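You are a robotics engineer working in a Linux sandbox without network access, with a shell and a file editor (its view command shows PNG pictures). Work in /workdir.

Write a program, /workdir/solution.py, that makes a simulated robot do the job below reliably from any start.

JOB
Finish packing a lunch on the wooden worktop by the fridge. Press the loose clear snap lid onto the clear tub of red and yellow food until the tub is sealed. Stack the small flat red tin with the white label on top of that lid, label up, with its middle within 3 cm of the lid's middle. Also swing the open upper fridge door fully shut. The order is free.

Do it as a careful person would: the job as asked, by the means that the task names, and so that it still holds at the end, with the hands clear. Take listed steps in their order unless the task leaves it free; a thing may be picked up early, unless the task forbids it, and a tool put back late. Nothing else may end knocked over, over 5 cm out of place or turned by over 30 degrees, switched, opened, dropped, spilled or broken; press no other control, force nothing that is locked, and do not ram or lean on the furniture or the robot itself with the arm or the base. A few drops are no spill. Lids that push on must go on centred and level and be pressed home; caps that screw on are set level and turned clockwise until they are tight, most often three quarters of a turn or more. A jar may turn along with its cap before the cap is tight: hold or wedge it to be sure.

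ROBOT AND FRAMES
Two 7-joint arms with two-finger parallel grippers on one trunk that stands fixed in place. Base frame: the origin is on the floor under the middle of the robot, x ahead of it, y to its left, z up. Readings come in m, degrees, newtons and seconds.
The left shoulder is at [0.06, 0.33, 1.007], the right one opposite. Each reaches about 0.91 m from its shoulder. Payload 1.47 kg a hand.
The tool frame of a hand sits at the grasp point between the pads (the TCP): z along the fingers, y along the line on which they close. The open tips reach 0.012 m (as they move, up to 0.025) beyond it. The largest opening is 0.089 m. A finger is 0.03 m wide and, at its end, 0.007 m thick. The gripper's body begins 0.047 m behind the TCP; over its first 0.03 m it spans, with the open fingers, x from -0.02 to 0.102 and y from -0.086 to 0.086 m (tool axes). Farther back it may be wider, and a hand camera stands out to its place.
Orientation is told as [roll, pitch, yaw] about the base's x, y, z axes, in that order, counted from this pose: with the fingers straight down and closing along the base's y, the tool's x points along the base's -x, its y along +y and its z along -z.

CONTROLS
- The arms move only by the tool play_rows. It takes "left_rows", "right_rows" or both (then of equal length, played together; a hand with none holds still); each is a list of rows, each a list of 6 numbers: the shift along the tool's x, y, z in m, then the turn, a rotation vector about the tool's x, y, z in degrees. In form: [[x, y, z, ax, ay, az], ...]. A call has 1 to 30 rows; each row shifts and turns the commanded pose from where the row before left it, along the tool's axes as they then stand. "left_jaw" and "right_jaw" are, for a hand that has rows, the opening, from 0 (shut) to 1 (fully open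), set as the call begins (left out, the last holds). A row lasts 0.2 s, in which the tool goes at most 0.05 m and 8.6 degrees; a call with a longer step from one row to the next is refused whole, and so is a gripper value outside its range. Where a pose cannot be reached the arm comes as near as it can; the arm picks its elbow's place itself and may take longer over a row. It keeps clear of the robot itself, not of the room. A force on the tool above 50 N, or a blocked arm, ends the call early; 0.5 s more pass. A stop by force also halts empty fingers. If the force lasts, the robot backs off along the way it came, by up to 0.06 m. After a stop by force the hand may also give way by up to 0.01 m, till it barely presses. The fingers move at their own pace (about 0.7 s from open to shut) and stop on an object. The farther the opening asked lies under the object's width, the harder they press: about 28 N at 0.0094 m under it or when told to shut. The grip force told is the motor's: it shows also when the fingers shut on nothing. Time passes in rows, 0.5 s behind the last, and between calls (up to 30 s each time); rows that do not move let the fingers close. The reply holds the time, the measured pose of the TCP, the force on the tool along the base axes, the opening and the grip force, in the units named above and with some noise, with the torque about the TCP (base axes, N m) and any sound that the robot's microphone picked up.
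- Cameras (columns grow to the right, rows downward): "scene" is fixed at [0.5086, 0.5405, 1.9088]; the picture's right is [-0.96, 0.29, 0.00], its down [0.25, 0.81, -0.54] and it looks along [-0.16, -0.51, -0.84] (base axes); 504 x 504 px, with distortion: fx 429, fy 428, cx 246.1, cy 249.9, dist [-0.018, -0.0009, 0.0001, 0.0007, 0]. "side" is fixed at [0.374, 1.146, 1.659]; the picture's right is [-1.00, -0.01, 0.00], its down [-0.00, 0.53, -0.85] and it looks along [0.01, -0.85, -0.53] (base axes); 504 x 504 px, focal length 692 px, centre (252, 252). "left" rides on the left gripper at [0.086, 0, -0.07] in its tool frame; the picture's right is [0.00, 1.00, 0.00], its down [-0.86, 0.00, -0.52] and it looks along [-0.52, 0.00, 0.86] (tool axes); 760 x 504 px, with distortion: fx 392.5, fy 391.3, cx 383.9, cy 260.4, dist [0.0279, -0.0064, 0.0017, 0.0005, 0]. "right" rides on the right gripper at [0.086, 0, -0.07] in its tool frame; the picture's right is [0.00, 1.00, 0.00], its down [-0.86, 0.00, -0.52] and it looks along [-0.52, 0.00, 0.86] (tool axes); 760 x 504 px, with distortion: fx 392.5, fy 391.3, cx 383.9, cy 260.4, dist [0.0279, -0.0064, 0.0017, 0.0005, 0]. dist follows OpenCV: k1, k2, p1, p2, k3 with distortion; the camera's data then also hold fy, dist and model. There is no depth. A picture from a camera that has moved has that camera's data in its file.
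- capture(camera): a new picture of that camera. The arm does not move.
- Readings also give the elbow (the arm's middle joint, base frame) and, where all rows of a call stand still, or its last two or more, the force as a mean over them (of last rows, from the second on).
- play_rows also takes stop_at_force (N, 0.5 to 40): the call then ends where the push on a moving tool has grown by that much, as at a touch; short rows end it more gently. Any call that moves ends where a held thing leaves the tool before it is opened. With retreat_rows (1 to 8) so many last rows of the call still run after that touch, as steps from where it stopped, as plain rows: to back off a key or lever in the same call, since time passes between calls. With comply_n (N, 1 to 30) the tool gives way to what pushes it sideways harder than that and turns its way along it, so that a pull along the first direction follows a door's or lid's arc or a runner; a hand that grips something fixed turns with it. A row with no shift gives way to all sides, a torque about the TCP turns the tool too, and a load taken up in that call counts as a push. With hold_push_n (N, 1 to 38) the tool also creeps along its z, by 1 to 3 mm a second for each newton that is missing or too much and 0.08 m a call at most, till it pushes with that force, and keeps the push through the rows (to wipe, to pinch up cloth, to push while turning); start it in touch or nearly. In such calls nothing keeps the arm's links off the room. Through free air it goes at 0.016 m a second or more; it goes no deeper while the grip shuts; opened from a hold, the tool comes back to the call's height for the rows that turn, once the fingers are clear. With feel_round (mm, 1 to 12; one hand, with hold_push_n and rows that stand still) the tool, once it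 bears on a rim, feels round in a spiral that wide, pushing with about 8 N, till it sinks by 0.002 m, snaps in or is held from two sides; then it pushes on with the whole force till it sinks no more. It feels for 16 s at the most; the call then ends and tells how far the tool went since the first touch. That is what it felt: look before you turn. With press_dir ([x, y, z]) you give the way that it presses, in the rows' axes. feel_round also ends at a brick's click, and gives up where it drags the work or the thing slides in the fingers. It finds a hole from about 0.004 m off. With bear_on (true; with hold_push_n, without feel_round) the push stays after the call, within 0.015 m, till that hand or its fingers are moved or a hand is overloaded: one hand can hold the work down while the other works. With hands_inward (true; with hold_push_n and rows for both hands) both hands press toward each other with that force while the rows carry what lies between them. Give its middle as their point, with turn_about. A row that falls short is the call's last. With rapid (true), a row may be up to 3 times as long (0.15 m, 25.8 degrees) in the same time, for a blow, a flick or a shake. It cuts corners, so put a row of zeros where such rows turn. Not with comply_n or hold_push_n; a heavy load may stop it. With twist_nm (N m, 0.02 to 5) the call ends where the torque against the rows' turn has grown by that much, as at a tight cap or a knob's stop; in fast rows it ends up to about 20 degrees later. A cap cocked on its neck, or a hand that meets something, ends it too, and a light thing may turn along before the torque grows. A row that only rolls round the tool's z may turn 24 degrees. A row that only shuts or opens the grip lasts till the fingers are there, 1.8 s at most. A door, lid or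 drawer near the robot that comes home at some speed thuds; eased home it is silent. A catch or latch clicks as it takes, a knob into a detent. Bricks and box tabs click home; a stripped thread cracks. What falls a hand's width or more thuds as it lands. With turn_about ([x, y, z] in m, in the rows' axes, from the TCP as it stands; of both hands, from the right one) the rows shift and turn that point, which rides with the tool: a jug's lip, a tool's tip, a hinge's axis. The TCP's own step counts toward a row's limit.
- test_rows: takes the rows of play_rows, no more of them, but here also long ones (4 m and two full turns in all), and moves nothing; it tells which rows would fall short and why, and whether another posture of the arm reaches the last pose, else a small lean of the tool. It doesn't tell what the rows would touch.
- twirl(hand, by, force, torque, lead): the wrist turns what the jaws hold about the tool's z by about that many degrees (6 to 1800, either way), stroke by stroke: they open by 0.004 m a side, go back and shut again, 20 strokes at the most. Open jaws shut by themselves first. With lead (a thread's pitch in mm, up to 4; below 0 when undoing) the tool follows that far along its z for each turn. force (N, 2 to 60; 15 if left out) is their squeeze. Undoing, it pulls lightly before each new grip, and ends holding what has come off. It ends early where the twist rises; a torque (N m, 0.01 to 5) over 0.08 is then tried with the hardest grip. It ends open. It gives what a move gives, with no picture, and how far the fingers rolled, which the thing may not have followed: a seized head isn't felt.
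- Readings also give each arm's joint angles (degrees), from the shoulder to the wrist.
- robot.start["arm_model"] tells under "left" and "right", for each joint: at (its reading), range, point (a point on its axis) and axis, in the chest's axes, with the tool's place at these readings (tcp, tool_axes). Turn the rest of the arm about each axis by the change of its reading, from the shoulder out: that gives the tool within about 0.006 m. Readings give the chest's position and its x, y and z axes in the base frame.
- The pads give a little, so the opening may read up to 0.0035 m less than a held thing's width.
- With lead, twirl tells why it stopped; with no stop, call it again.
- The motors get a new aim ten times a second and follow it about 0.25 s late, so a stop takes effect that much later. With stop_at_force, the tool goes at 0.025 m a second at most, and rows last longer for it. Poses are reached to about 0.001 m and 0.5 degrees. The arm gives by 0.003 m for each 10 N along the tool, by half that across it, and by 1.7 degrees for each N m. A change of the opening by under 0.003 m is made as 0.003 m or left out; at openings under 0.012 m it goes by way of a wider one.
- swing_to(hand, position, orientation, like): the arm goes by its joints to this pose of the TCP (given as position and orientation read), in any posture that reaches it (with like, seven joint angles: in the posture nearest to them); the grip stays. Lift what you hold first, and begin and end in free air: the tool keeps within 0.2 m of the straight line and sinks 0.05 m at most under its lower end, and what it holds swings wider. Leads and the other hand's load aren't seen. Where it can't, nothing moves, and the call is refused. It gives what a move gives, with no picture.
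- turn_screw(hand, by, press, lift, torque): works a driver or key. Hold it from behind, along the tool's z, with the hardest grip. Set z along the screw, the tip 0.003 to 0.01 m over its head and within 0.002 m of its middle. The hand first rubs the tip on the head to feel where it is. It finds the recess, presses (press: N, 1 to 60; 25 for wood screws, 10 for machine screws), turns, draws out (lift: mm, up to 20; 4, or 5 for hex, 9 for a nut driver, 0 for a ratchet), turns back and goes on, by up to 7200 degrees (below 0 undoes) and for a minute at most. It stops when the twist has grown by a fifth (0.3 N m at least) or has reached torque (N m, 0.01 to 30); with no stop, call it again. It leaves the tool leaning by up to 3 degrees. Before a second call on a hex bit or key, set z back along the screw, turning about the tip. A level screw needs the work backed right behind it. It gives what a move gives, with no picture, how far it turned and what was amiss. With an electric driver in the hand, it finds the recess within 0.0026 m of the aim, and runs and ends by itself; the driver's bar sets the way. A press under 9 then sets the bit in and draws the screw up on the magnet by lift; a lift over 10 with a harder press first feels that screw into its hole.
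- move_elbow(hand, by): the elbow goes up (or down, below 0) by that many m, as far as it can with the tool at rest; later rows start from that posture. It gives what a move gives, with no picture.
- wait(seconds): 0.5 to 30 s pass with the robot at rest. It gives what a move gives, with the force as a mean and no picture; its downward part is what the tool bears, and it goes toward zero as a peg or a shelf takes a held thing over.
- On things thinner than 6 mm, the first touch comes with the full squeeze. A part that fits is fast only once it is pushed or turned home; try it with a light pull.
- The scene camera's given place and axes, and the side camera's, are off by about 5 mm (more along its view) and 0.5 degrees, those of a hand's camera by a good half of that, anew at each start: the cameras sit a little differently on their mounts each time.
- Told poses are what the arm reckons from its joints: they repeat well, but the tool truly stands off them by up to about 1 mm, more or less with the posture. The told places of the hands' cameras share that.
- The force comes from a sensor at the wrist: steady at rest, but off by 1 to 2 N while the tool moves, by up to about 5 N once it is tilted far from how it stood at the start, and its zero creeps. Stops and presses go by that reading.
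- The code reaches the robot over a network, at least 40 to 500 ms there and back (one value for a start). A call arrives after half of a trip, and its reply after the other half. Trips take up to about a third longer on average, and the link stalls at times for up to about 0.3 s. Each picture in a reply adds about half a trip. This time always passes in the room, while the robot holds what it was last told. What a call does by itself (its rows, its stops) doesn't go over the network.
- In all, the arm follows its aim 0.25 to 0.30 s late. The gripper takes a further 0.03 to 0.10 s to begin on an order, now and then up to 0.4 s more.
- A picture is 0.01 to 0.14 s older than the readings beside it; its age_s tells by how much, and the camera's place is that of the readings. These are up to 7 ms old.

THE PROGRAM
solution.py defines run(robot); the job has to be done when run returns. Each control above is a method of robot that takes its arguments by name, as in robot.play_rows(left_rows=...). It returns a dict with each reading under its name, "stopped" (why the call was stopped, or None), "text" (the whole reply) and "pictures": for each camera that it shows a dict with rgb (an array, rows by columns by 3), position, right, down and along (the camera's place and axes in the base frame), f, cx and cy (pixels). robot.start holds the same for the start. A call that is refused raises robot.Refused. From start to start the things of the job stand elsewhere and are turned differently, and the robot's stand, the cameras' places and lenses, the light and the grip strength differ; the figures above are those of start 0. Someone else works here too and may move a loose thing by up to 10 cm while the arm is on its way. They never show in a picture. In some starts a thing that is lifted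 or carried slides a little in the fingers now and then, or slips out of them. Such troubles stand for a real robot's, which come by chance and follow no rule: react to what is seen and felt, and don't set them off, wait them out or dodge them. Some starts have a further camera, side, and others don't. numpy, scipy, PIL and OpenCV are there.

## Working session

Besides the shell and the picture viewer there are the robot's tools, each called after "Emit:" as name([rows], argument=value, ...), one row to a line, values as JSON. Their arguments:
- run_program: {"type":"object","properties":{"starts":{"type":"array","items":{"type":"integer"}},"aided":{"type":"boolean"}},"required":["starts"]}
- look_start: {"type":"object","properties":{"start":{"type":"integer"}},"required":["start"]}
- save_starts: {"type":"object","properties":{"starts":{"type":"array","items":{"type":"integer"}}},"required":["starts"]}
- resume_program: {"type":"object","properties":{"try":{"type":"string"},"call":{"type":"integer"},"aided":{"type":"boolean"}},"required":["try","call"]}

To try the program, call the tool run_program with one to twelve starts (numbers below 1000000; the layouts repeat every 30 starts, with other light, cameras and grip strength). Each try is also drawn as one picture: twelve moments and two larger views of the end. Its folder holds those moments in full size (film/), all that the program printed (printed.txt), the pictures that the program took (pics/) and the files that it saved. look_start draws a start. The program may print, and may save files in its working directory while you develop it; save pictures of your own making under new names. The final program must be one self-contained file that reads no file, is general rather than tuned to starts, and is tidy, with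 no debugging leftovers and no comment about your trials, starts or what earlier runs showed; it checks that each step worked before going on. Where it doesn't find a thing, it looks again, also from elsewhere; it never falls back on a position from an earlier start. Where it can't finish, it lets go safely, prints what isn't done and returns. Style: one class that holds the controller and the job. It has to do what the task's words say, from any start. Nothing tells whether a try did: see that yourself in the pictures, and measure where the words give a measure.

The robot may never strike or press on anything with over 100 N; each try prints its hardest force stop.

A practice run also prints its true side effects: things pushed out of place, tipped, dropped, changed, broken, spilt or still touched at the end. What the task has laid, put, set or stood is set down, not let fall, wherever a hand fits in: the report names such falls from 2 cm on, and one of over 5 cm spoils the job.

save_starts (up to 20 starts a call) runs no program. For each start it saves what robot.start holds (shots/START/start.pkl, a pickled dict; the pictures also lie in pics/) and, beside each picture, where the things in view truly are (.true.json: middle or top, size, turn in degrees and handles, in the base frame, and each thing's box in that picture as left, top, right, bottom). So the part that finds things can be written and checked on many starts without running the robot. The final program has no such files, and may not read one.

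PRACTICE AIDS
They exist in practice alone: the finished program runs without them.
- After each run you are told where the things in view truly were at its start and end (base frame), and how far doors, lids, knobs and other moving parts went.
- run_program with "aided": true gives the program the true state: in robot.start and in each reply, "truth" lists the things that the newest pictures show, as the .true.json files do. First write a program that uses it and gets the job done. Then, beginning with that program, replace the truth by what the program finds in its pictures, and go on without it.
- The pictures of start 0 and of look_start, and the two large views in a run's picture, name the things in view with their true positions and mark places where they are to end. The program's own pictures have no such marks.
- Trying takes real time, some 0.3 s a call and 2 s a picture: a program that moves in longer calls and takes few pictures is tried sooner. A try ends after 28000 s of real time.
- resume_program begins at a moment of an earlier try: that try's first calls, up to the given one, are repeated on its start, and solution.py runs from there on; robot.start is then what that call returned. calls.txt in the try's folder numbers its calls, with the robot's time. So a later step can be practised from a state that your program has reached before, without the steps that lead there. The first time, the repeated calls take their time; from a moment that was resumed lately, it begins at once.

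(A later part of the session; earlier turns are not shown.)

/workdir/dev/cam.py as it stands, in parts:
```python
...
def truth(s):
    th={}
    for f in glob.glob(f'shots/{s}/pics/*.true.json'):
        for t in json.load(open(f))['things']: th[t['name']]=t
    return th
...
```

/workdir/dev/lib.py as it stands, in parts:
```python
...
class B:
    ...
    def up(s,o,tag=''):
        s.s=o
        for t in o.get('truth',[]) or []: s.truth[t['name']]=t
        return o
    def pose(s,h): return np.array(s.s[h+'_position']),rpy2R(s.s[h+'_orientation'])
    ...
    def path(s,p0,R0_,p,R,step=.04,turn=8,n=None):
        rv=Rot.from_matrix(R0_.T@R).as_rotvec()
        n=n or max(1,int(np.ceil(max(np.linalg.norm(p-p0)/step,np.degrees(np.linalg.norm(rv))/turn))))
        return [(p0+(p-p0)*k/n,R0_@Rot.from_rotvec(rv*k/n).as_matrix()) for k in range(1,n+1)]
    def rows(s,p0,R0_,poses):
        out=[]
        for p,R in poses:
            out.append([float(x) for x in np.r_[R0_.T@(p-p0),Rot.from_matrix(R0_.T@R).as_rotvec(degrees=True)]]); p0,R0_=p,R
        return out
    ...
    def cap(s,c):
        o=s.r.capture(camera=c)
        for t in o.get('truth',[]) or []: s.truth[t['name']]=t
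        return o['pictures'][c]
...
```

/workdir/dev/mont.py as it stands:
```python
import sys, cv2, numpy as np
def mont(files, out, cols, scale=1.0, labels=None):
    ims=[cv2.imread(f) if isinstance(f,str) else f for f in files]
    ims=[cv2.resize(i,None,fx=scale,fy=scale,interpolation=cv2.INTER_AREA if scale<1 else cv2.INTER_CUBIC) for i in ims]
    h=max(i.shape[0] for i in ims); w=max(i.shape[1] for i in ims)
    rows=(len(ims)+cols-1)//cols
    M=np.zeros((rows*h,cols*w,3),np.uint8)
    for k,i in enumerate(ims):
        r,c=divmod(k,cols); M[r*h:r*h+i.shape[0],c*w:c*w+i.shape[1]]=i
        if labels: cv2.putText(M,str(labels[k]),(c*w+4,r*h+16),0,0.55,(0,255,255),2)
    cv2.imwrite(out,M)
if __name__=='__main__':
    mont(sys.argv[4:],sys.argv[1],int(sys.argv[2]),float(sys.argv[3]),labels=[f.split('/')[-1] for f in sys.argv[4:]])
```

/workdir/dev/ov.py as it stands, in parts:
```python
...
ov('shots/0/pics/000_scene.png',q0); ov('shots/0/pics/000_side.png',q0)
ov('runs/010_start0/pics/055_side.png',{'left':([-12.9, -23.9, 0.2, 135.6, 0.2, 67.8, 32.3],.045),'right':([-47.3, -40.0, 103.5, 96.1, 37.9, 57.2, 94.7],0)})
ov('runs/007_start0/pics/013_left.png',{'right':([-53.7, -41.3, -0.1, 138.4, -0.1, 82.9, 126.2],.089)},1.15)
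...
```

```bash
cd /workdir; cat > dev/e9.py <<'EOF'
def run(robot):
    b=B(robot); H=('left','right')
    np.set_printoptions(precision=4,suppress=True,linewidth=200)
    b.cap('side')
    def Rz(a): return Rot.from_euler('z',a,degrees=True).as_matrix()
    c0=np.array(b.truth['lid']['centre']); rel={h:(Rz(-45)@(b.pose(h)[0]-c0),Rz(-45)@b.pose(h)[1]) for h in H}
    for h in H: rel[h][0][2]=0.0205
    def sh(tag):
        o=b.s; print(tag,'L',o['left_position'][2],o['left_contact_force'],'R',o['right_position'][2],o['right_contact_force'],o['stopped'] and o['stopped'][:60],o.get('heard'))
    def tr(tag=''):
        b.cap('side'); l=b.truth['lid']; t=b.truth['food tub']; d=Rz(-48)@(np.array(l['centre'])-t['centre'])*1000
        print('    ',tag,'lid-tub %.1f %.1f yaw %.0f'%(d[0],d[1],l['yaw']-t['yaw']-180),'tilt',l['tilt'],l['foot_top_z'],t['centre'],t['yaw'])
        return l['foot_top_z'][1]<.9595
    def seq(ps,gap=0,**kw):
        a={}
        for h,sg in zip(H,(1,-1)):
            p,R=b.pose(h); a[h+'_rows']=b.rows(p,R,[(c+Rz(yaw)@(rel[h][0]+[sg*gap,0,0]),Rz(yaw)@rel[h][1]) for c,yaw in ps])
        b.up(robot.play_rows(**a,**kw))
    def to(c,yaw,n,gap=0,**kw):
        a={}
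        for h,sg in zip(H,(1,-1)):
            p,R=b.pose(h); a[h+'_rows']=b.rows(p,R,b.path(p,R,c+Rz(yaw)@(rel[h][0]+[sg*gap,0,0]),Rz(yaw)@rel[h][1],n=n))
        b.up(robot.play_rows(**a,**kw))
    T=np.array(b.truth['food tub']['centre']); T[2]=.974
    to(T,48,12,hands_inward=True,hold_push_n=8); sh('carry'); tr()
    for da,dw,dy in [(0,0,0),(2,0,0),(0,2,0),(-2,-2,0),(0,0,2),(3,2,-2),(-3,1,1),(0,-3.5,0),(4,0,0),(2,-2,3)]:
        t=b.truth['food tub']; T=np.array(t['centre']); ty=t['yaw']+180
        G=T+Rz(ty)@[da,dw,0]/1000; G[2]=.964
        to(G,ty+dy,4,hands_inward=True,hold_push_n=8); print('OFF',da,dw,dy); tr('above')
        ps=[]
        for k in range(30):
            r=.003*min(1,(k+1)/4,(29-k)/4); a=2*np.pi*k/8
            c=G+r*np.array([np.cos(a),np.sin(a),0]); c[2]=np.interp(k,[0,3,26],[.961,.9575,.9535])
            ps.append((c,ty+dy+r/.003*2*np.sin(2*np.pi*k/13)))
        seq(ps,hands_inward=True,hold_push_n=6); sh('  down'); tr('wiggled')
        G[2]=.9535
        to(G,ty+dy,3,gap=.008); ok=tr('released'); print('   OK' if ok else '   FAIL')
        l=b.truth['lid']; C=np.array(l['centre'])
        to(C,l['yaw'],3,gap=.004)
        z=[[0]*6]*8
        b.up(robot.play_rows(left_rows=z,right_rows=z,hands_inward=True,hold_push_n=8))
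        C[2]=.966
        to(C,l['yaw'],4,hands_inward=True,hold_push_n=8)
EOF
cat dev/kin.py dev/lib.py dev/e9.py > solution.py
```

```text
(no output)
```

Emit:
resume_program(try="010_start0", call=47, aided=true)

```text
start 0: the program crashed; ended at 123 s after 37 calls; force stops 0; side effects: food tub/cap on the floor; picture: runs/015_start0/film.png
truly, at the start (base frame, m): fridge door middle [0.669, -0.622, 1.262], turned to 35.0 degrees (shut 0.0, open 112.0); food tub middle [0.486, 0.165, 0.927], turned -132.0 degrees; tea tin middle [0.55, 0.073, 0.913], turned 70.0 degrees; lid middle [0.332, 0.332, 0.905], turned 45.0 degrees; caddy lid middle [0.732, 0.152, 0.968], turned 45.0 degrees; bin bag roll middle [0.605, 0.293, 0.922], turned 135.0 degrees
truly, at the end (base frame, m): fridge door middle [0.755, -0.471, 1.262], turned to 0.0 degrees (shut 0.0, open 112.0); food tub middle [0.483, 0.167, 0.927], turned -137.0 degrees; tea tin middle [0.55, 0.073, 0.913], turned 70.0 degrees; lid middle [0.426, -0.21, 0.071], turned -121.0 degrees; bin bag roll middle [0.605, 0.293, 0.922], turned 135.0 degrees; caddy lid middle [0.732, 0.152, 0.968], turned 45.0 degrees; tea bag caddy middle [0.732, 0.152, 0.931], turned 45.0 degrees; minute timer knob middle [0.493, 0.674, 0.889], turned to 0.0 degrees (shut 0.0, open 300.0); utensil unit middle drawer middle [0.502, 0.349, 0.541], slid to 0.0 (shut 0.0, open 0.384)
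truly, parts that move: fridge door turns from 0 (shut) to 112 (open) degrees: 35 at the start, 0 to 35 on the way, 0 at the end; utensil unit middle drawer slides from 0 (shut) to 384 (open) mm: 0 at the start, 0 to 0 on the way, 0 at the end; minute timer knob turns from 0 (shut) to 300 (open) degrees: 0 at the start, 0 to 0 on the way, 0 at the end
carry L 0.9946 [6.6, 5.0, 0.1] R 0.9935 [-5.9, -5.0, 0.1] None None
      lid-tub 0.7 0.7 yaw 0 tilt 1 [0.967, 0.979] [0.486, 0.165, 0.927] -132.0
OFF 0 0 0
     above lid-tub 0.0 0.0 yaw 0 tilt 0 [0.958, 0.969] [0.486, 0.165, 0.927] -132.0
  down L 0.9732 [3.4, 4.9, 0.9] R 0.9752 [-4.2, -3.3, 2.4] None None
     wiggled lid-tub -0.7 -0.7 yaw 0 tilt 0 [0.949, 0.958] [0.485, 0.166, 0.927] -132.0
     released lid-tub -0.7 -0.7 yaw 0 tilt 0 [0.949, 0.958] [0.485, 0.165, 0.927] -132.0
   OK
OFF 2 0 0
     above lid-tub 0.7 0.7 yaw 0 tilt 0 [0.958, 0.969] [0.485, 0.165, 0.927] -132.0
  down L 0.9742 [3.1, 6.1, 0.3] R 0.975 [-3.6, -5.5, 2.1] None None
     wiggled lid-tub 0.0 0.0 yaw 0 tilt 0 [0.949, 0.959] [0.486, 0.167, 0.927] -133.0
     released lid-tub -0.7 0.7 yaw -1 tilt 0 [0.949, 0.958] [0.486, 0.166, 0.927] -133.0
   OK
OFF 0 2 0
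     above lid-tub -2.0 2.2 yaw 1 tilt 0 [0.959, 0.97] [0.485, 0.166, 0.927] -133.0
  down L 0.9741 [4.0, 4.4, 1.5] R 0.9743 [-4.4, -4.1, 0.2] None None
     wiggled lid-tub -0.7 -0.7 yaw 1 tilt 1 [0.948, 0.96] [0.482, 0.169, 0.927] -134.0
     released lid-tub -0.7 0.7 yaw 0 tilt 0 [0.949, 0.958] [0.482, 0.168, 0.927] -134.0
   OK
OFF -2 -2 0
     above lid-tub -2.2 -2.0 yaw 0 tilt 1 [0.959, 0.97] [0.482, 0.168, 0.927] -134.0
  down L 0.9739 [6.2, 4.8, 2.1] R 0.9826 [-3.2, -1.0, 11.5] None None
     wiggled lid-tub -2.4 -4.8 yaw 4 tilt 4 [0.945, 0.966] [0.48, 0.166, 0.927] -137.0
     released lid-tub -185.8 -140.4 yaw 129 tilt 126 [-0.006, 0.18] [0.483, 0.167, 0.927] -137.0
   OK
Traceback (most recent call last):
  File "solution.py", line 128, in run
    to(C,l['yaw'],3,gap=.004)
    ~~^^^^^^^^^^^^^^^^^^^^^^^
  File "solution.py", line 112, in to
    b.up(robot.play_rows(**a,**kw))
         ~~~~~~~~~~~~~~~^^^^^^^^^^
Refused: row 1 steps farther than a row can; nothing moved
```

```bash
cd /workdir; cat runs/015_start0/printed.txt | cut -c1-160 | head -42
```

```text
carry L 0.9946 [6.6, 5.0, 0.1] R 0.9935 [-5.9, -5.0, 0.1] None None
      lid-tub 0.7 0.7 yaw 0 tilt 1 [0.967, 0.979] [0.486, 0.165, 0.927] -132.0
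OFF 0 0 0
     above lid-tub 0.0 0.0 yaw 0 tilt 0 [0.958, 0.969] [0.486, 0.165, 0.927] -132.0
  down L 0.9732 [3.4, 4.9, 0.9] R 0.9752 [-4.2, -3.3, 2.4] None None
     wiggled lid-tub -0.7 -0.7 yaw 0 tilt 0 [0.949, 0.958] [0.485, 0.166, 0.927] -132.0
     released lid-tub -0.7 -0.7 yaw 0 tilt 0 [0.949, 0.958] [0.485, 0.165, 0.927] -132.0
   OK
OFF 2 0 0
     above lid-tub 0.7 0.7 yaw 0 tilt 0 [0.958, 0.969] [0.485, 0.165, 0.927] -132.0
  down L 0.9742 [3.1, 6.1, 0.3] R 0.975 [-3.6, -5.5, 2.1] None None
     wiggled lid-tub 0.0 0.0 yaw 0 tilt 0 [0.949, 0.959] [0.486, 0.167, 0.927] -133.0
     released lid-tub -0.7 0.7 yaw -1 tilt 0 [0.949, 0.958] [0.486, 0.166, 0.927] -133.0
   OK
OFF 0 2 0
     above lid-tub -2.0 2.2 yaw 1 tilt 0 [0.959, 0.97] [0.485, 0.166, 0.927] -133.0
  down L 0.9741 [4.0, 4.4, 1.5] R 0.9743 [-4.4, -4.1, 0.2] None None
     wiggled lid-tub -0.7 -0.7 yaw 1 tilt 1 [0.948, 0.96] [0.482, 0.169, 0.927] -134.0
     released lid-tub -0.7 0.7 yaw 0 tilt 0 [0.949, 0.958] [0.482, 0.168, 0.927] -134.0
   OK
OFF -2 -2 0
     above lid-tub -2.2 -2.0 yaw 0 tilt 1 [0.959, 0.97] [0.482, 0.168, 0.927] -134.0
  down L 0.9739 [6.2, 4.8, 2.1] R 0.9826 [-3.2, -1.0, 11.5] None None
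     wiggled lid-tub -2.4 -4.8 yaw 4 tilt 4 [0.945, 0.966] [0.48, 0.166, 0.927] -137.0
     released lid-tub -185.8 -140.4 yaw 129 tilt 126 [-0.006, 0.18] [0.483, 0.167, 0.927] -137.0
   OK
Traceback (most recent call last):
  File "solution.py", line 128, in run
    to(C,l['yaw'],3,gap=.004)
    ~~^^^^^^^^^^^^^^^^^^^^^^^
  File "solution.py", line 112, in to
    b.up(robot.play_rows(**a,**kw))
         ~~~~~~~~~~~~~~~^^^^^^^^^^
```

```bash
cd /workdir; ls runs/015_start0/pics | grep png | tail -6; python3 - <<'EOF'
import cv2,glob,sys
sys.path.insert(0,'dev')
from mont import mont
fs=sorted(glob.glob('runs/015_start0/pics/*side.png'))[-4:]
ims=[cv2.resize(cv2.imread(f)[200:400,100:320],None,fx=3.4,fy=3.4,interpolation=cv2.INTER_CUBIC) for f in fs]
mont(ims,'v/a.png',2,1.0,[f[-12:] for f in fs])
EOF
```

```text
087_side.png
090_side.png
092_side.png
098_side.png
101_side.png
103_side.png
```

View /workdir/v/a.png

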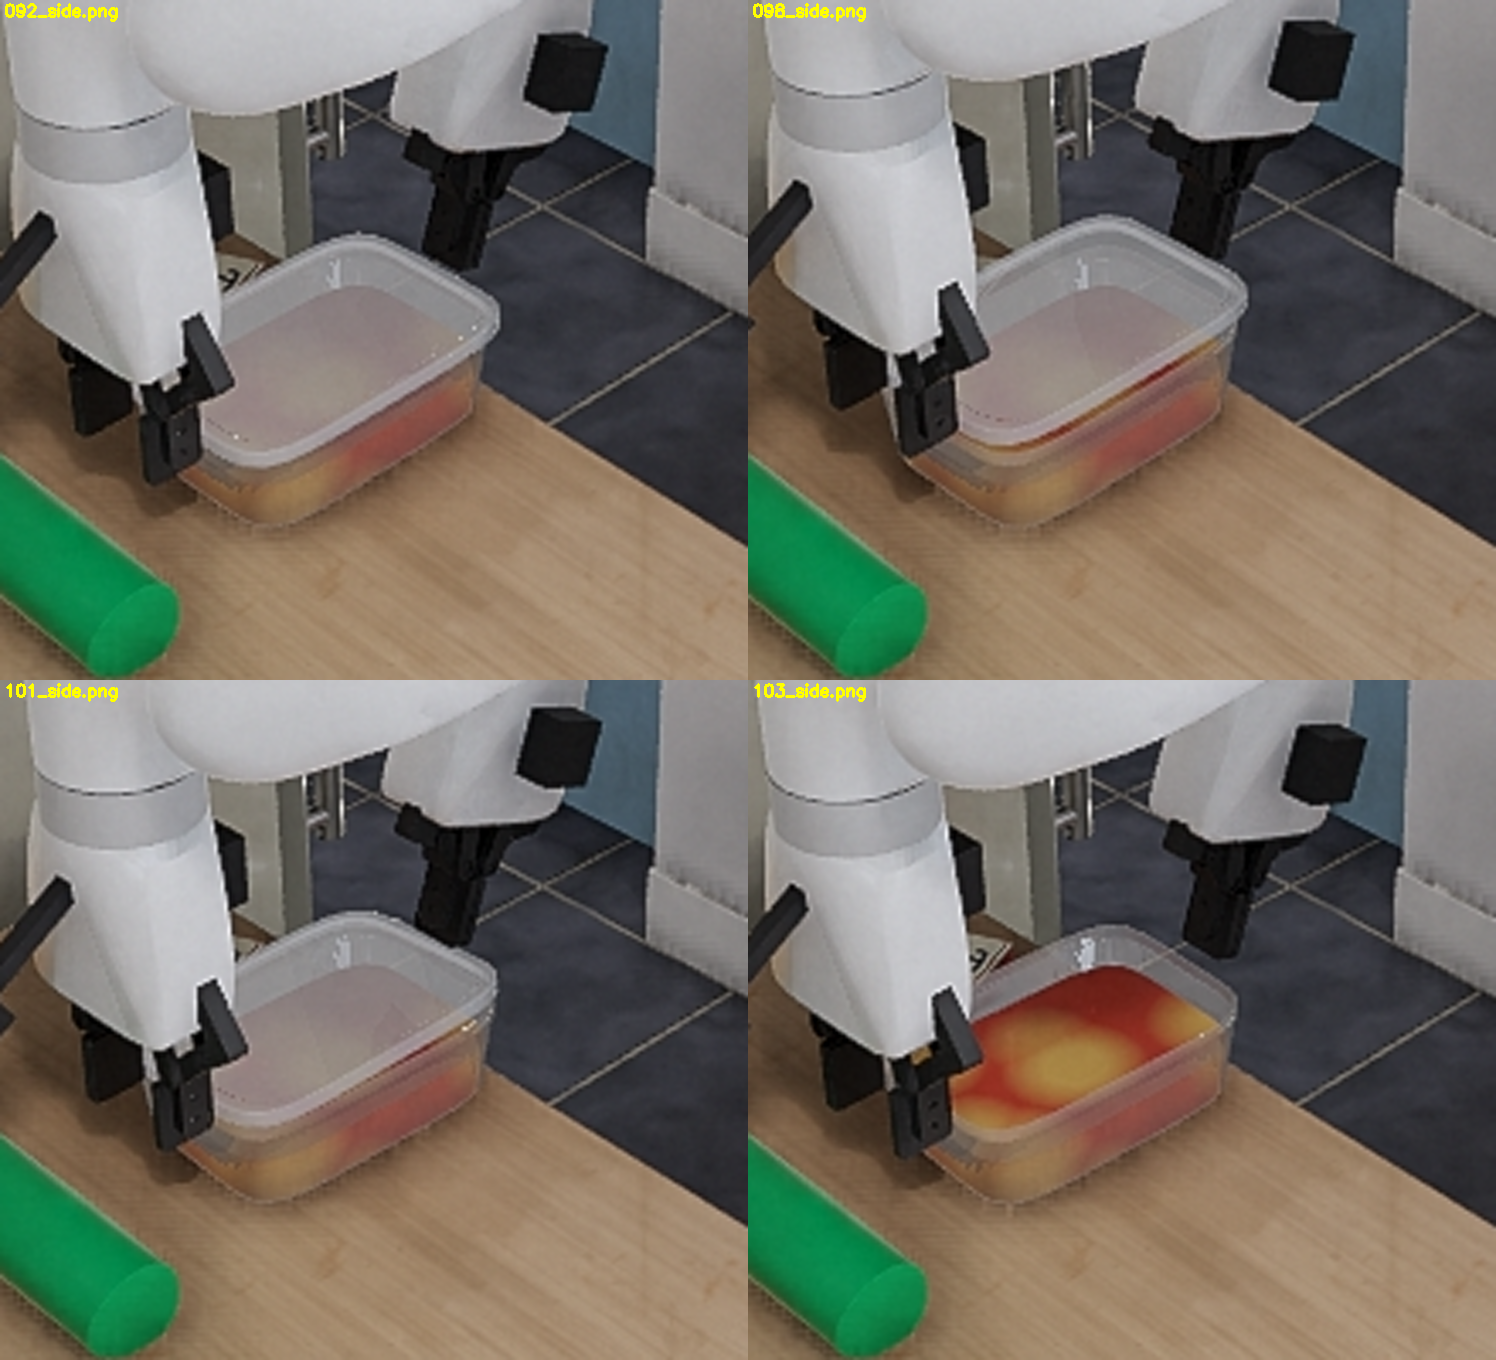

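```bash
cd /workdir; cat > dev/e9.py <<'EOF'
def run(robot):
    b=B(robot); H=('left','right')
    np.set_printoptions(precision=4,suppress=True,linewidth=200)
    b.cap('side')
    def Rz(a): return Rot.from_euler('z',a,degrees=True).as_matrix()
    def Ry(a): return Rot.from_euler('y',a,degrees=True).as_matrix()
    c0=np.array(b.truth['lid']['centre']); rel={h:(Rz(-45)@(b.pose(h)[0]-c0),Rz(-45)@b.pose(h)[1]) for h in H}
    for h in H: rel[h][0][2]=0.0205
    def sh(tag):
        o=b.s; print(tag,'L',o['left_position'][2],o['left_contact_force'],'R',o['right_position'][2],o['right_contact_force'],o['stopped'] and o['stopped'][:60],o.get('heard'))
    def tr(tag=''):
        b.cap('side'); l=b.truth['lid']; t=b.truth['food tub']; d=Rz(-48)@(np.array(l['centre'])-t['centre'])*1000
        print('    ',tag,'lid-tub %.1f %.1f yaw %.0f'%(d[0],d[1],l['yaw']-t['yaw']-180),'tilt',l['tilt'],l['foot_top_z'],t['centre'],t['yaw'])
        return l['foot_top_z'][1]<.9595
    def to(c,Q,n,gap=0,**kw):
        a={}
        for h,sg in zip(H,(1,-1)):
            p,R=b.pose(h); a[h+'_rows']=b.rows(p,R,b.path(p,R,c+Q@(rel[h][0]+[sg*gap,0,0]),Q@rel[h][1],n=n))
        b.up(robot.play_rows(**a,**kw))
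    T=np.array(b.truth['food tub']['centre']); T[2]=.974
    to(T,Rz(48),12,hands_inward=True,hold_push_n=8); sh('carry'); tr()
    for da,dw,dy,e in [(0,0,0,1),(2,2,0,1),(-2,-2,0,1),(0,0,2,1),(3,-3,-2,1),(-3,3,2,1),(0,0,0,-1),(2,2,0,-1),(-2,-2,0,-1),(0,0,2,-1),(3,-3,-2,-1),(-3,3,2,-1)]:
        t=b.truth['food tub']; T=np.array(t['centre']); ty=t['yaw']+180
        G=T+Rz(ty)@[da,dw,0]/1000; G[2]=.9535; Y=Rz(ty+dy)
        def hook(tilt,out,up):
            Q=Y@Ry(e*tilt); P=G+Y@[e*(.0855+out),0,up]; return P-Q@[e*.0855,0,0],Q
        print('OFF',da,dw,dy,e)
        to(*hook(12,.008,.010),6,hands_inward=True,hold_push_n=8); 
        to(*hook(12,.008,.001),4); sh('  low')
        to(*hook(12,-.004,.001),8); sh('  slid'); tr('slid')
        to(*hook(4,-.004,.001),6); sh('  half')
        to(*hook(0,-.003,.0005),6); sh('  level'); tr('level')
        if max(b.s[h+'_contact_force'][2] for h in H)>3: to(*hook(0,-.003,.004),3); sh('  eased'); up=.004
        else: up=.0005
        to(*hook(0,-.003,up),3,gap=.008); ok=tr('released'); print('   OK' if ok else '   FAIL')
        l=b.truth['lid']; C=np.array(l['centre'])
        to(C,Rz(l['yaw']),3,gap=.004)
        z=[[0]*6]*8
        b.up(robot.play_rows(left_rows=z,right_rows=z,hands_inward=True,hold_push_n=8))
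        C[2]=.966
        to(C,Rz(l['yaw']),4,hands_inward=True,hold_push_n=8)
EOF
cat dev/kin.py dev/lib.py dev/e9.py > solution.py
```

```text
(no output)
```

Emit:
resume_program(try="010_start0", call=47, aided=true)

```text
start 0: the program ran to its end; ended at 265 s after 150 calls; force stops 0; side effects: food tub/cap is still touched; picture: runs/016_start0/film.png
truly, at the start (base frame, m): fridge door middle [0.669, -0.622, 1.262], turned to 35.0 degrees (shut 0.0, open 112.0); food tub middle [0.486, 0.165, 0.927], turned -132.0 degrees; tea tin middle [0.55, 0.073, 0.913], turned 70.0 degrees; lid middle [0.332, 0.332, 0.905], turned 45.0 degrees; caddy lid middle [0.732, 0.152, 0.968], turned 45.0 degrees; bin bag roll middle [0.605, 0.293, 0.922], turned 135.0 degrees
truly, at the end (base frame, m): fridge door middle [0.755, -0.471, 1.262], turned to 0.0 degrees (shut 0.0, open 112.0); food tub middle [0.483, 0.156, 0.927], turned -131.0 degrees; tea tin middle [0.55, 0.073, 0.913], turned 70.0 degrees; lid middle [0.483, 0.156, 0.966], turned 49.0 degrees; bin bag roll middle [0.605, 0.293, 0.922], turned 135.0 degrees; caddy lid middle [0.732, 0.152, 0.968], turned 45.0 degrees; tea bag caddy middle [0.732, 0.152, 0.931], turned 45.0 degrees
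truly, parts that move: fridge door turns from 0 (shut) to 112 (open) degrees: 35 at the start, 0 to 35 on the way, 0 at the end; utensil unit middle drawer slides from 0 (shut) to 384 (open) mm: 0 at the start, 0 to 0 on the way, 0 at the end
.9735 [-5.2, -4.5, -0.5] None None
  level L 0.9742 [5.3, 3.4, 0.1] R 0.976 [-5.1, -4.2, 1.8] None None
     level lid-tub 0.0 0.0 yaw 0 tilt 1 [0.947, 0.962] [0.477, 0.154, 0.927] -133.0
     released lid-tub -0.7 -0.7 yaw 0 tilt 0 [0.949, 0.958] [0.477, 0.154, 0.927] -133.0
   OK
OFF -2 -2 0 -1
  low L 1.0145 [6.6, 5.1, 1.6] R 0.9705 [-6.3, -5.1, -1.3] None None
  slid L 1.0148 [5.1, 5.1, 1.3] R 0.9706 [-5.6, -5.9, -1.4] None None
     slid lid-tub -0.8 -2.1 yaw -1 tilt 12 [0.949, 0.997] [0.478, 0.154, 0.927] -132.0
  half L 0.9887 [5.9, 5.0, 0.7] R 0.9744 [-5.8, -5.4, -0.4] None None
  level L 0.9732 [6.7, 4.9, 0.7] R 0.9745 [-6.3, -5.1, 0.3] None None
     level lid-tub 0.0 0.0 yaw -1 tilt 1 [0.948, 0.96] [0.479, 0.153, 0.927] -132.0
     released lid-tub -1.4 0.1 yaw -1 tilt 0 [0.949, 0.958] [0.479, 0.153, 0.927] -132.0
   OK
OFF 0 0 2 -1
  low L 1.0145 [4.4, 5.5, 1.7] R 0.9711 [-4.0, -6.0, -1.3] None None
  slid L 1.0145 [4.5, 5.1, 1.3] R 0.9704 [-4.4, -6.1, -1.2] None None
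     slid lid-tub -1.4 0.1 yaw 2 tilt 12 [0.95, 0.997] [0.479, 0.154, 0.927] -132.0
  half L 0.9873 [3.7, 5.5, 0.8] R 0.9745 [-3.8, -6.4, -0.4] None None
  level L 0.9749 [4.5, 5.6, 0.4] R 0.9755 [-4.5, -5.8, 1.1] None None
     level lid-tub 0.0 0.0 yaw 1 tilt 1 [0.949, 0.963] [0.48, 0.154, 0.927] -131.0
     released lid-tub 0.0 0.0 yaw 0 tilt 0 [0.949, 0.958] [0.479, 0.153, 0.927] -131.0
   OK
OFF 3 -3 -2 -1
  low L 1.014 [6.0, 4.7, 1.5] R 0.9703 [-5.9, -4.7, -1.3] None None
  slid L 1.0142 [6.0, 4.3, 1.3] R 0.9712 [-5.6, -4.8, -1.6] None None
     slid lid-tub 0.0 0.0 yaw 0 tilt 11 [0.95, 0.996] [0.486, 0.156, 0.927] -132.0
  half L 0.9882 [6.1, 4.5, 0.6] R 0.9743 [-5.7, -4.7, -0.2] None None
  level L 0.974 [6.3, 4.2, 0.0] R 0.9749 [-6.0, -4.8, 0.2] None None
     level lid-tub 0.7 0.7 yaw 0 tilt 1 [0.948, 0.96] [0.486, 0.155, 0.927] -132.0
     released lid-tub 0.0 0.0 yaw -1 tilt 0 [0.949, 0.958] [0.486, 0.155, 0.927] -132.0
   OK
OFF -3 3 2 -1
  low L 1.0144 [5.8, 5.3, 1.5] R 0.9703 [-5.8, -5.5, -1.4] None None
  slid L 1.0154 [5.9, 5.0, 1.5] R 0.9708 [-6.1, -5.7, -1.6] None None
     slid lid-tub -2.8 1.6 yaw 2 tilt 13 [0.948, 0.999] [0.486, 0.156, 0.927] -132.0
  half L 0.9871 [5.5, 4.8, 0.6] R 0.9739 [-5.1, -4.7, 0.0] None None
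  level L 0.9744 [5.7, 4.7, 0.1] R 0.9753 [-5.5, -5.2, 0.3] None None
     level lid-tub 0.0 0.0 yaw 1 tilt 0 [0.95, 0.96] [0.484, 0.156, 0.927] -131.0
     released lid-tub -0.7 0.7 yaw 0 tilt 0 [0.949, 0.958] [0.484, 0.156, 0.927] -131.0
   OK
```

```bash
cd /workdir; cat runs/016_start0/printed.txt | cut -c1-130 | grep -v "  low\|  half" | head -60
```

```text
carry L 0.9946 [6.6, 5.0, 0.1] R 0.9935 [-5.9, -5.0, 0.1] None None
      lid-tub 0.7 0.7 yaw 0 tilt 1 [0.967, 0.979] [0.486, 0.165, 0.927] -132.0
OFF 0 0 0 1
  slid L 0.97 [3.5, 3.9, -0.9] R 1.0137 [-2.9, -3.5, 0.9] None None
     slid lid-tub 0.7 0.7 yaw 0 tilt 12 [0.949, 0.995] [0.484, 0.163, 0.927] -132.0
  level L 0.9748 [2.8, 3.8, 0.4] R 0.9749 [-2.5, -4.3, 1.5] None None
     level lid-tub 0.7 0.7 yaw 0 tilt 1 [0.948, 0.96] [0.484, 0.162, 0.927] -132.0
     released lid-tub -0.7 0.7 yaw -1 tilt 0 [0.949, 0.958] [0.484, 0.162, 0.927] -132.0
   OK
OFF 2 2 0 1
  slid L 0.9711 [4.9, 3.6, 0.5] R 1.014 [-4.0, -3.1, 1.2] None None
     slid lid-tub 1.5 1.3 yaw 1 tilt 12 [0.948, 0.997] [0.482, 0.161, 0.927] -133.0
  level L 0.9748 [5.4, 4.0, 1.6] R 0.9773 [-5.4, -5.1, 4.8] None None
     level lid-tub 1.6 2.8 yaw 0 tilt 2 [0.948, 0.964] [0.482, 0.16, 0.927] -132.0
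  eased L 0.9776 [5.4, 4.1, 0.5] R 0.9762 [-5.3, -3.8, 2.7] None None
     released lid-tub -1.3 2.9 yaw 0 tilt 2 [0.948, 0.964] [0.482, 0.16, 0.927] -132.0
   FAIL
OFF -2 -2 0 1
  slid L 0.9698 [2.9, 4.5, -0.9] R 1.0148 [-2.4, -4.3, 0.8] None None
     slid lid-tub 0.0 0.0 yaw 0 tilt 12 [0.946, 0.997] [0.48, 0.155, 0.927] -132.0
  level L 0.9753 [3.3, 3.7, 0.3] R 0.9756 [-3.2, -3.8, 2.5] None None
     level lid-tub 0.0 0.0 yaw 0 tilt 0 [0.948, 0.959] [0.48, 0.154, 0.927] -132.0
     released lid-tub -0.7 0.7 yaw 0 tilt 0 [0.949, 0.958] [0.48, 0.154, 0.927] -132.0
   OK
OFF 0 0 2 1
  slid L 0.9708 [5.0, 4.6, -1.4] R 1.0135 [-4.4, -4.3, 1.3] None None
     slid lid-tub 1.4 -0.1 yaw 1 tilt 12 [0.949, 0.997] [0.478, 0.151, 0.927] -131.0
  level L 0.9755 [3.4, 3.2, 0.5] R 0.9746 [-2.6, -4.0, -0.3] None None
     level lid-tub -0.7 0.7 yaw 1 tilt 1 [0.949, 0.962] [0.479, 0.151, 0.927] -131.0
     released lid-tub -0.7 0.7 yaw 0 tilt 0 [0.949, 0.958] [0.479, 0.151, 0.927] -131.0
   OK
OFF 3 -3 -2 1
  slid L 0.9704 [4.9, 3.8, -1.3] R 1.0137 [-4.3, -3.5, 1.2] None None
     slid lid-tub 1.9 -3.6 yaw -1 tilt 12 [0.949, 0.997] [0.478, 0.151, 0.927] -131.0
  level L 0.9751 [5.5, 4.5, 0.3] R 0.9758 [-5.9, -4.5, 2.8] None None
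     level lid-tub 1.3 -2.9 yaw -2 tilt 3 [0.949, 0.964] [0.478, 0.15, 0.927] -131.0
     released lid-tub -1.6 -2.8 yaw -2 tilt 2 [0.949, 0.963] [0.478, 0.15, 0.927] -131.0
   FAIL
OFF -3 3 2 1
  slid L 0.9691 [3.9, 6.7, -1.4] R 1.0125 [-3.5, -6.9, 1.7] None None
     slid lid-tub 1.6 2.8 yaw 1 tilt 11 [0.948, 0.994] [0.472, 0.145, 0.927] -132.0
  level L 0.9757 [5.6, 8.3, -0.1] R 0.9789 [-6.1, -9.6, 8.2] None None
     level lid-tub 1.6 2.8 yaw 2 tilt 2 [0.949, 0.965] [0.472, 0.145, 0.927] -132.0
  eased L 0.9781 [5.9, 10.1, 0.1] R 0.9782 [-7.9, -10.4, 11.5] None None
     released lid-tub -2.7 3.0 yaw 0 tilt 4 [0.946, 0.968] [0.472, 0.145, 0.927] -132.0
   FAIL
OFF 0 0 0 -1
  slid L 1.0145 [4.6, 4.9, 1.0] R 0.9712 [-5.1, -5.8, 0.0] None None
     slid lid-tub -2.0 2.2 yaw 1 tilt 14 [0.944, 1.002] [0.476, 0.148, 0.927] -133.0
  level L 0.9776 [3.1, 4.8, 3.5] R 0.9758 [-2.5, -5.0, 0.8] None None
     level lid-tub -2.1 0.8 yaw 1 tilt 2 [0.947, 0.964] [0.476, 0.149, 0.927] -133.0
  eased L 0.9772 [4.3, 3.5, 2.4] R 0.9766 [-2.4, -4.7, 0.5] None None
     released lid-tub -2.1 0.8 yaw 1 tilt 2 [0.947, 0.964] [0.476, 0.149, 0.927] -133.0
   FAIL
OFF 2 2 0 -1
  slid L 1.0142 [5.9, 3.9, 1.4] R 0.971 [-6.1, -5.0, -0.5] None None
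     slid lid-tub -1.3 1.5 yaw 0 tilt 13 [0.945, 0.999] [0.478, 0.152, 0.927] -133.0
  level L 0.9742 [5.3, 3.4, 0.1] R 0.976 [-5.1, -4.2, 1.8] None None
     level lid-tub 0.0 0.0 yaw 0 tilt 1 [0.947, 0.962] [0.477, 0.154, 0.927] -133.0
     released lid-tub -0.7 -0.7 yaw 0 tilt 0 [0.949, 0.958] [0.477, 0.154, 0.927] -133.0
```

```bash
cd /workdir; ls runs/010_start0/pics/*.png | tr '\n' ' ' | sed 's#runs/010_start0/pics/##g'; echo; ls runs/011_start0/pics/*.png | tr '\n' ' ' | sed 's#runs/011_start0/pics/##g'; tail -30 runs/011_start0/calls.txt | cut -c1-100 | head -5
```

```text
042_left.png 043_right.png 044_side.png 047_left.png 048_right.png 051_left.png 053_left.png 054_right.png 055_side.png 058_left.png 
060_side.png 061_scene.png 063_left.png 064_right.png 065_side.png 068_left.png 070_left.png 071_right.png 072_side.png 075_left.png 076_right.png 077_side.png 083_left.png 087_side.png 089_side.png 091_side.png 094_side.png 096_side.png 098_side.png 101_side.png 103_left.png 104_side.png 59 72.9 s capture
60 74.4 s play_rows
61 74.6 s capture
62 74.8 s capture
63 75.0 s capture
```

```bash
cd /workdir; python3 dev/mont.py v/a.png 2 1.0 runs/010_start0/pics/047_left.png runs/010_start0/pics/048_right.png runs/011_start0/pics/063_left.png runs/011_start0/pics/064_right.png runs/011_start0/pics/083_left.png runs/011_start0/pics/076_right.png
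```

```text
(no output)
```

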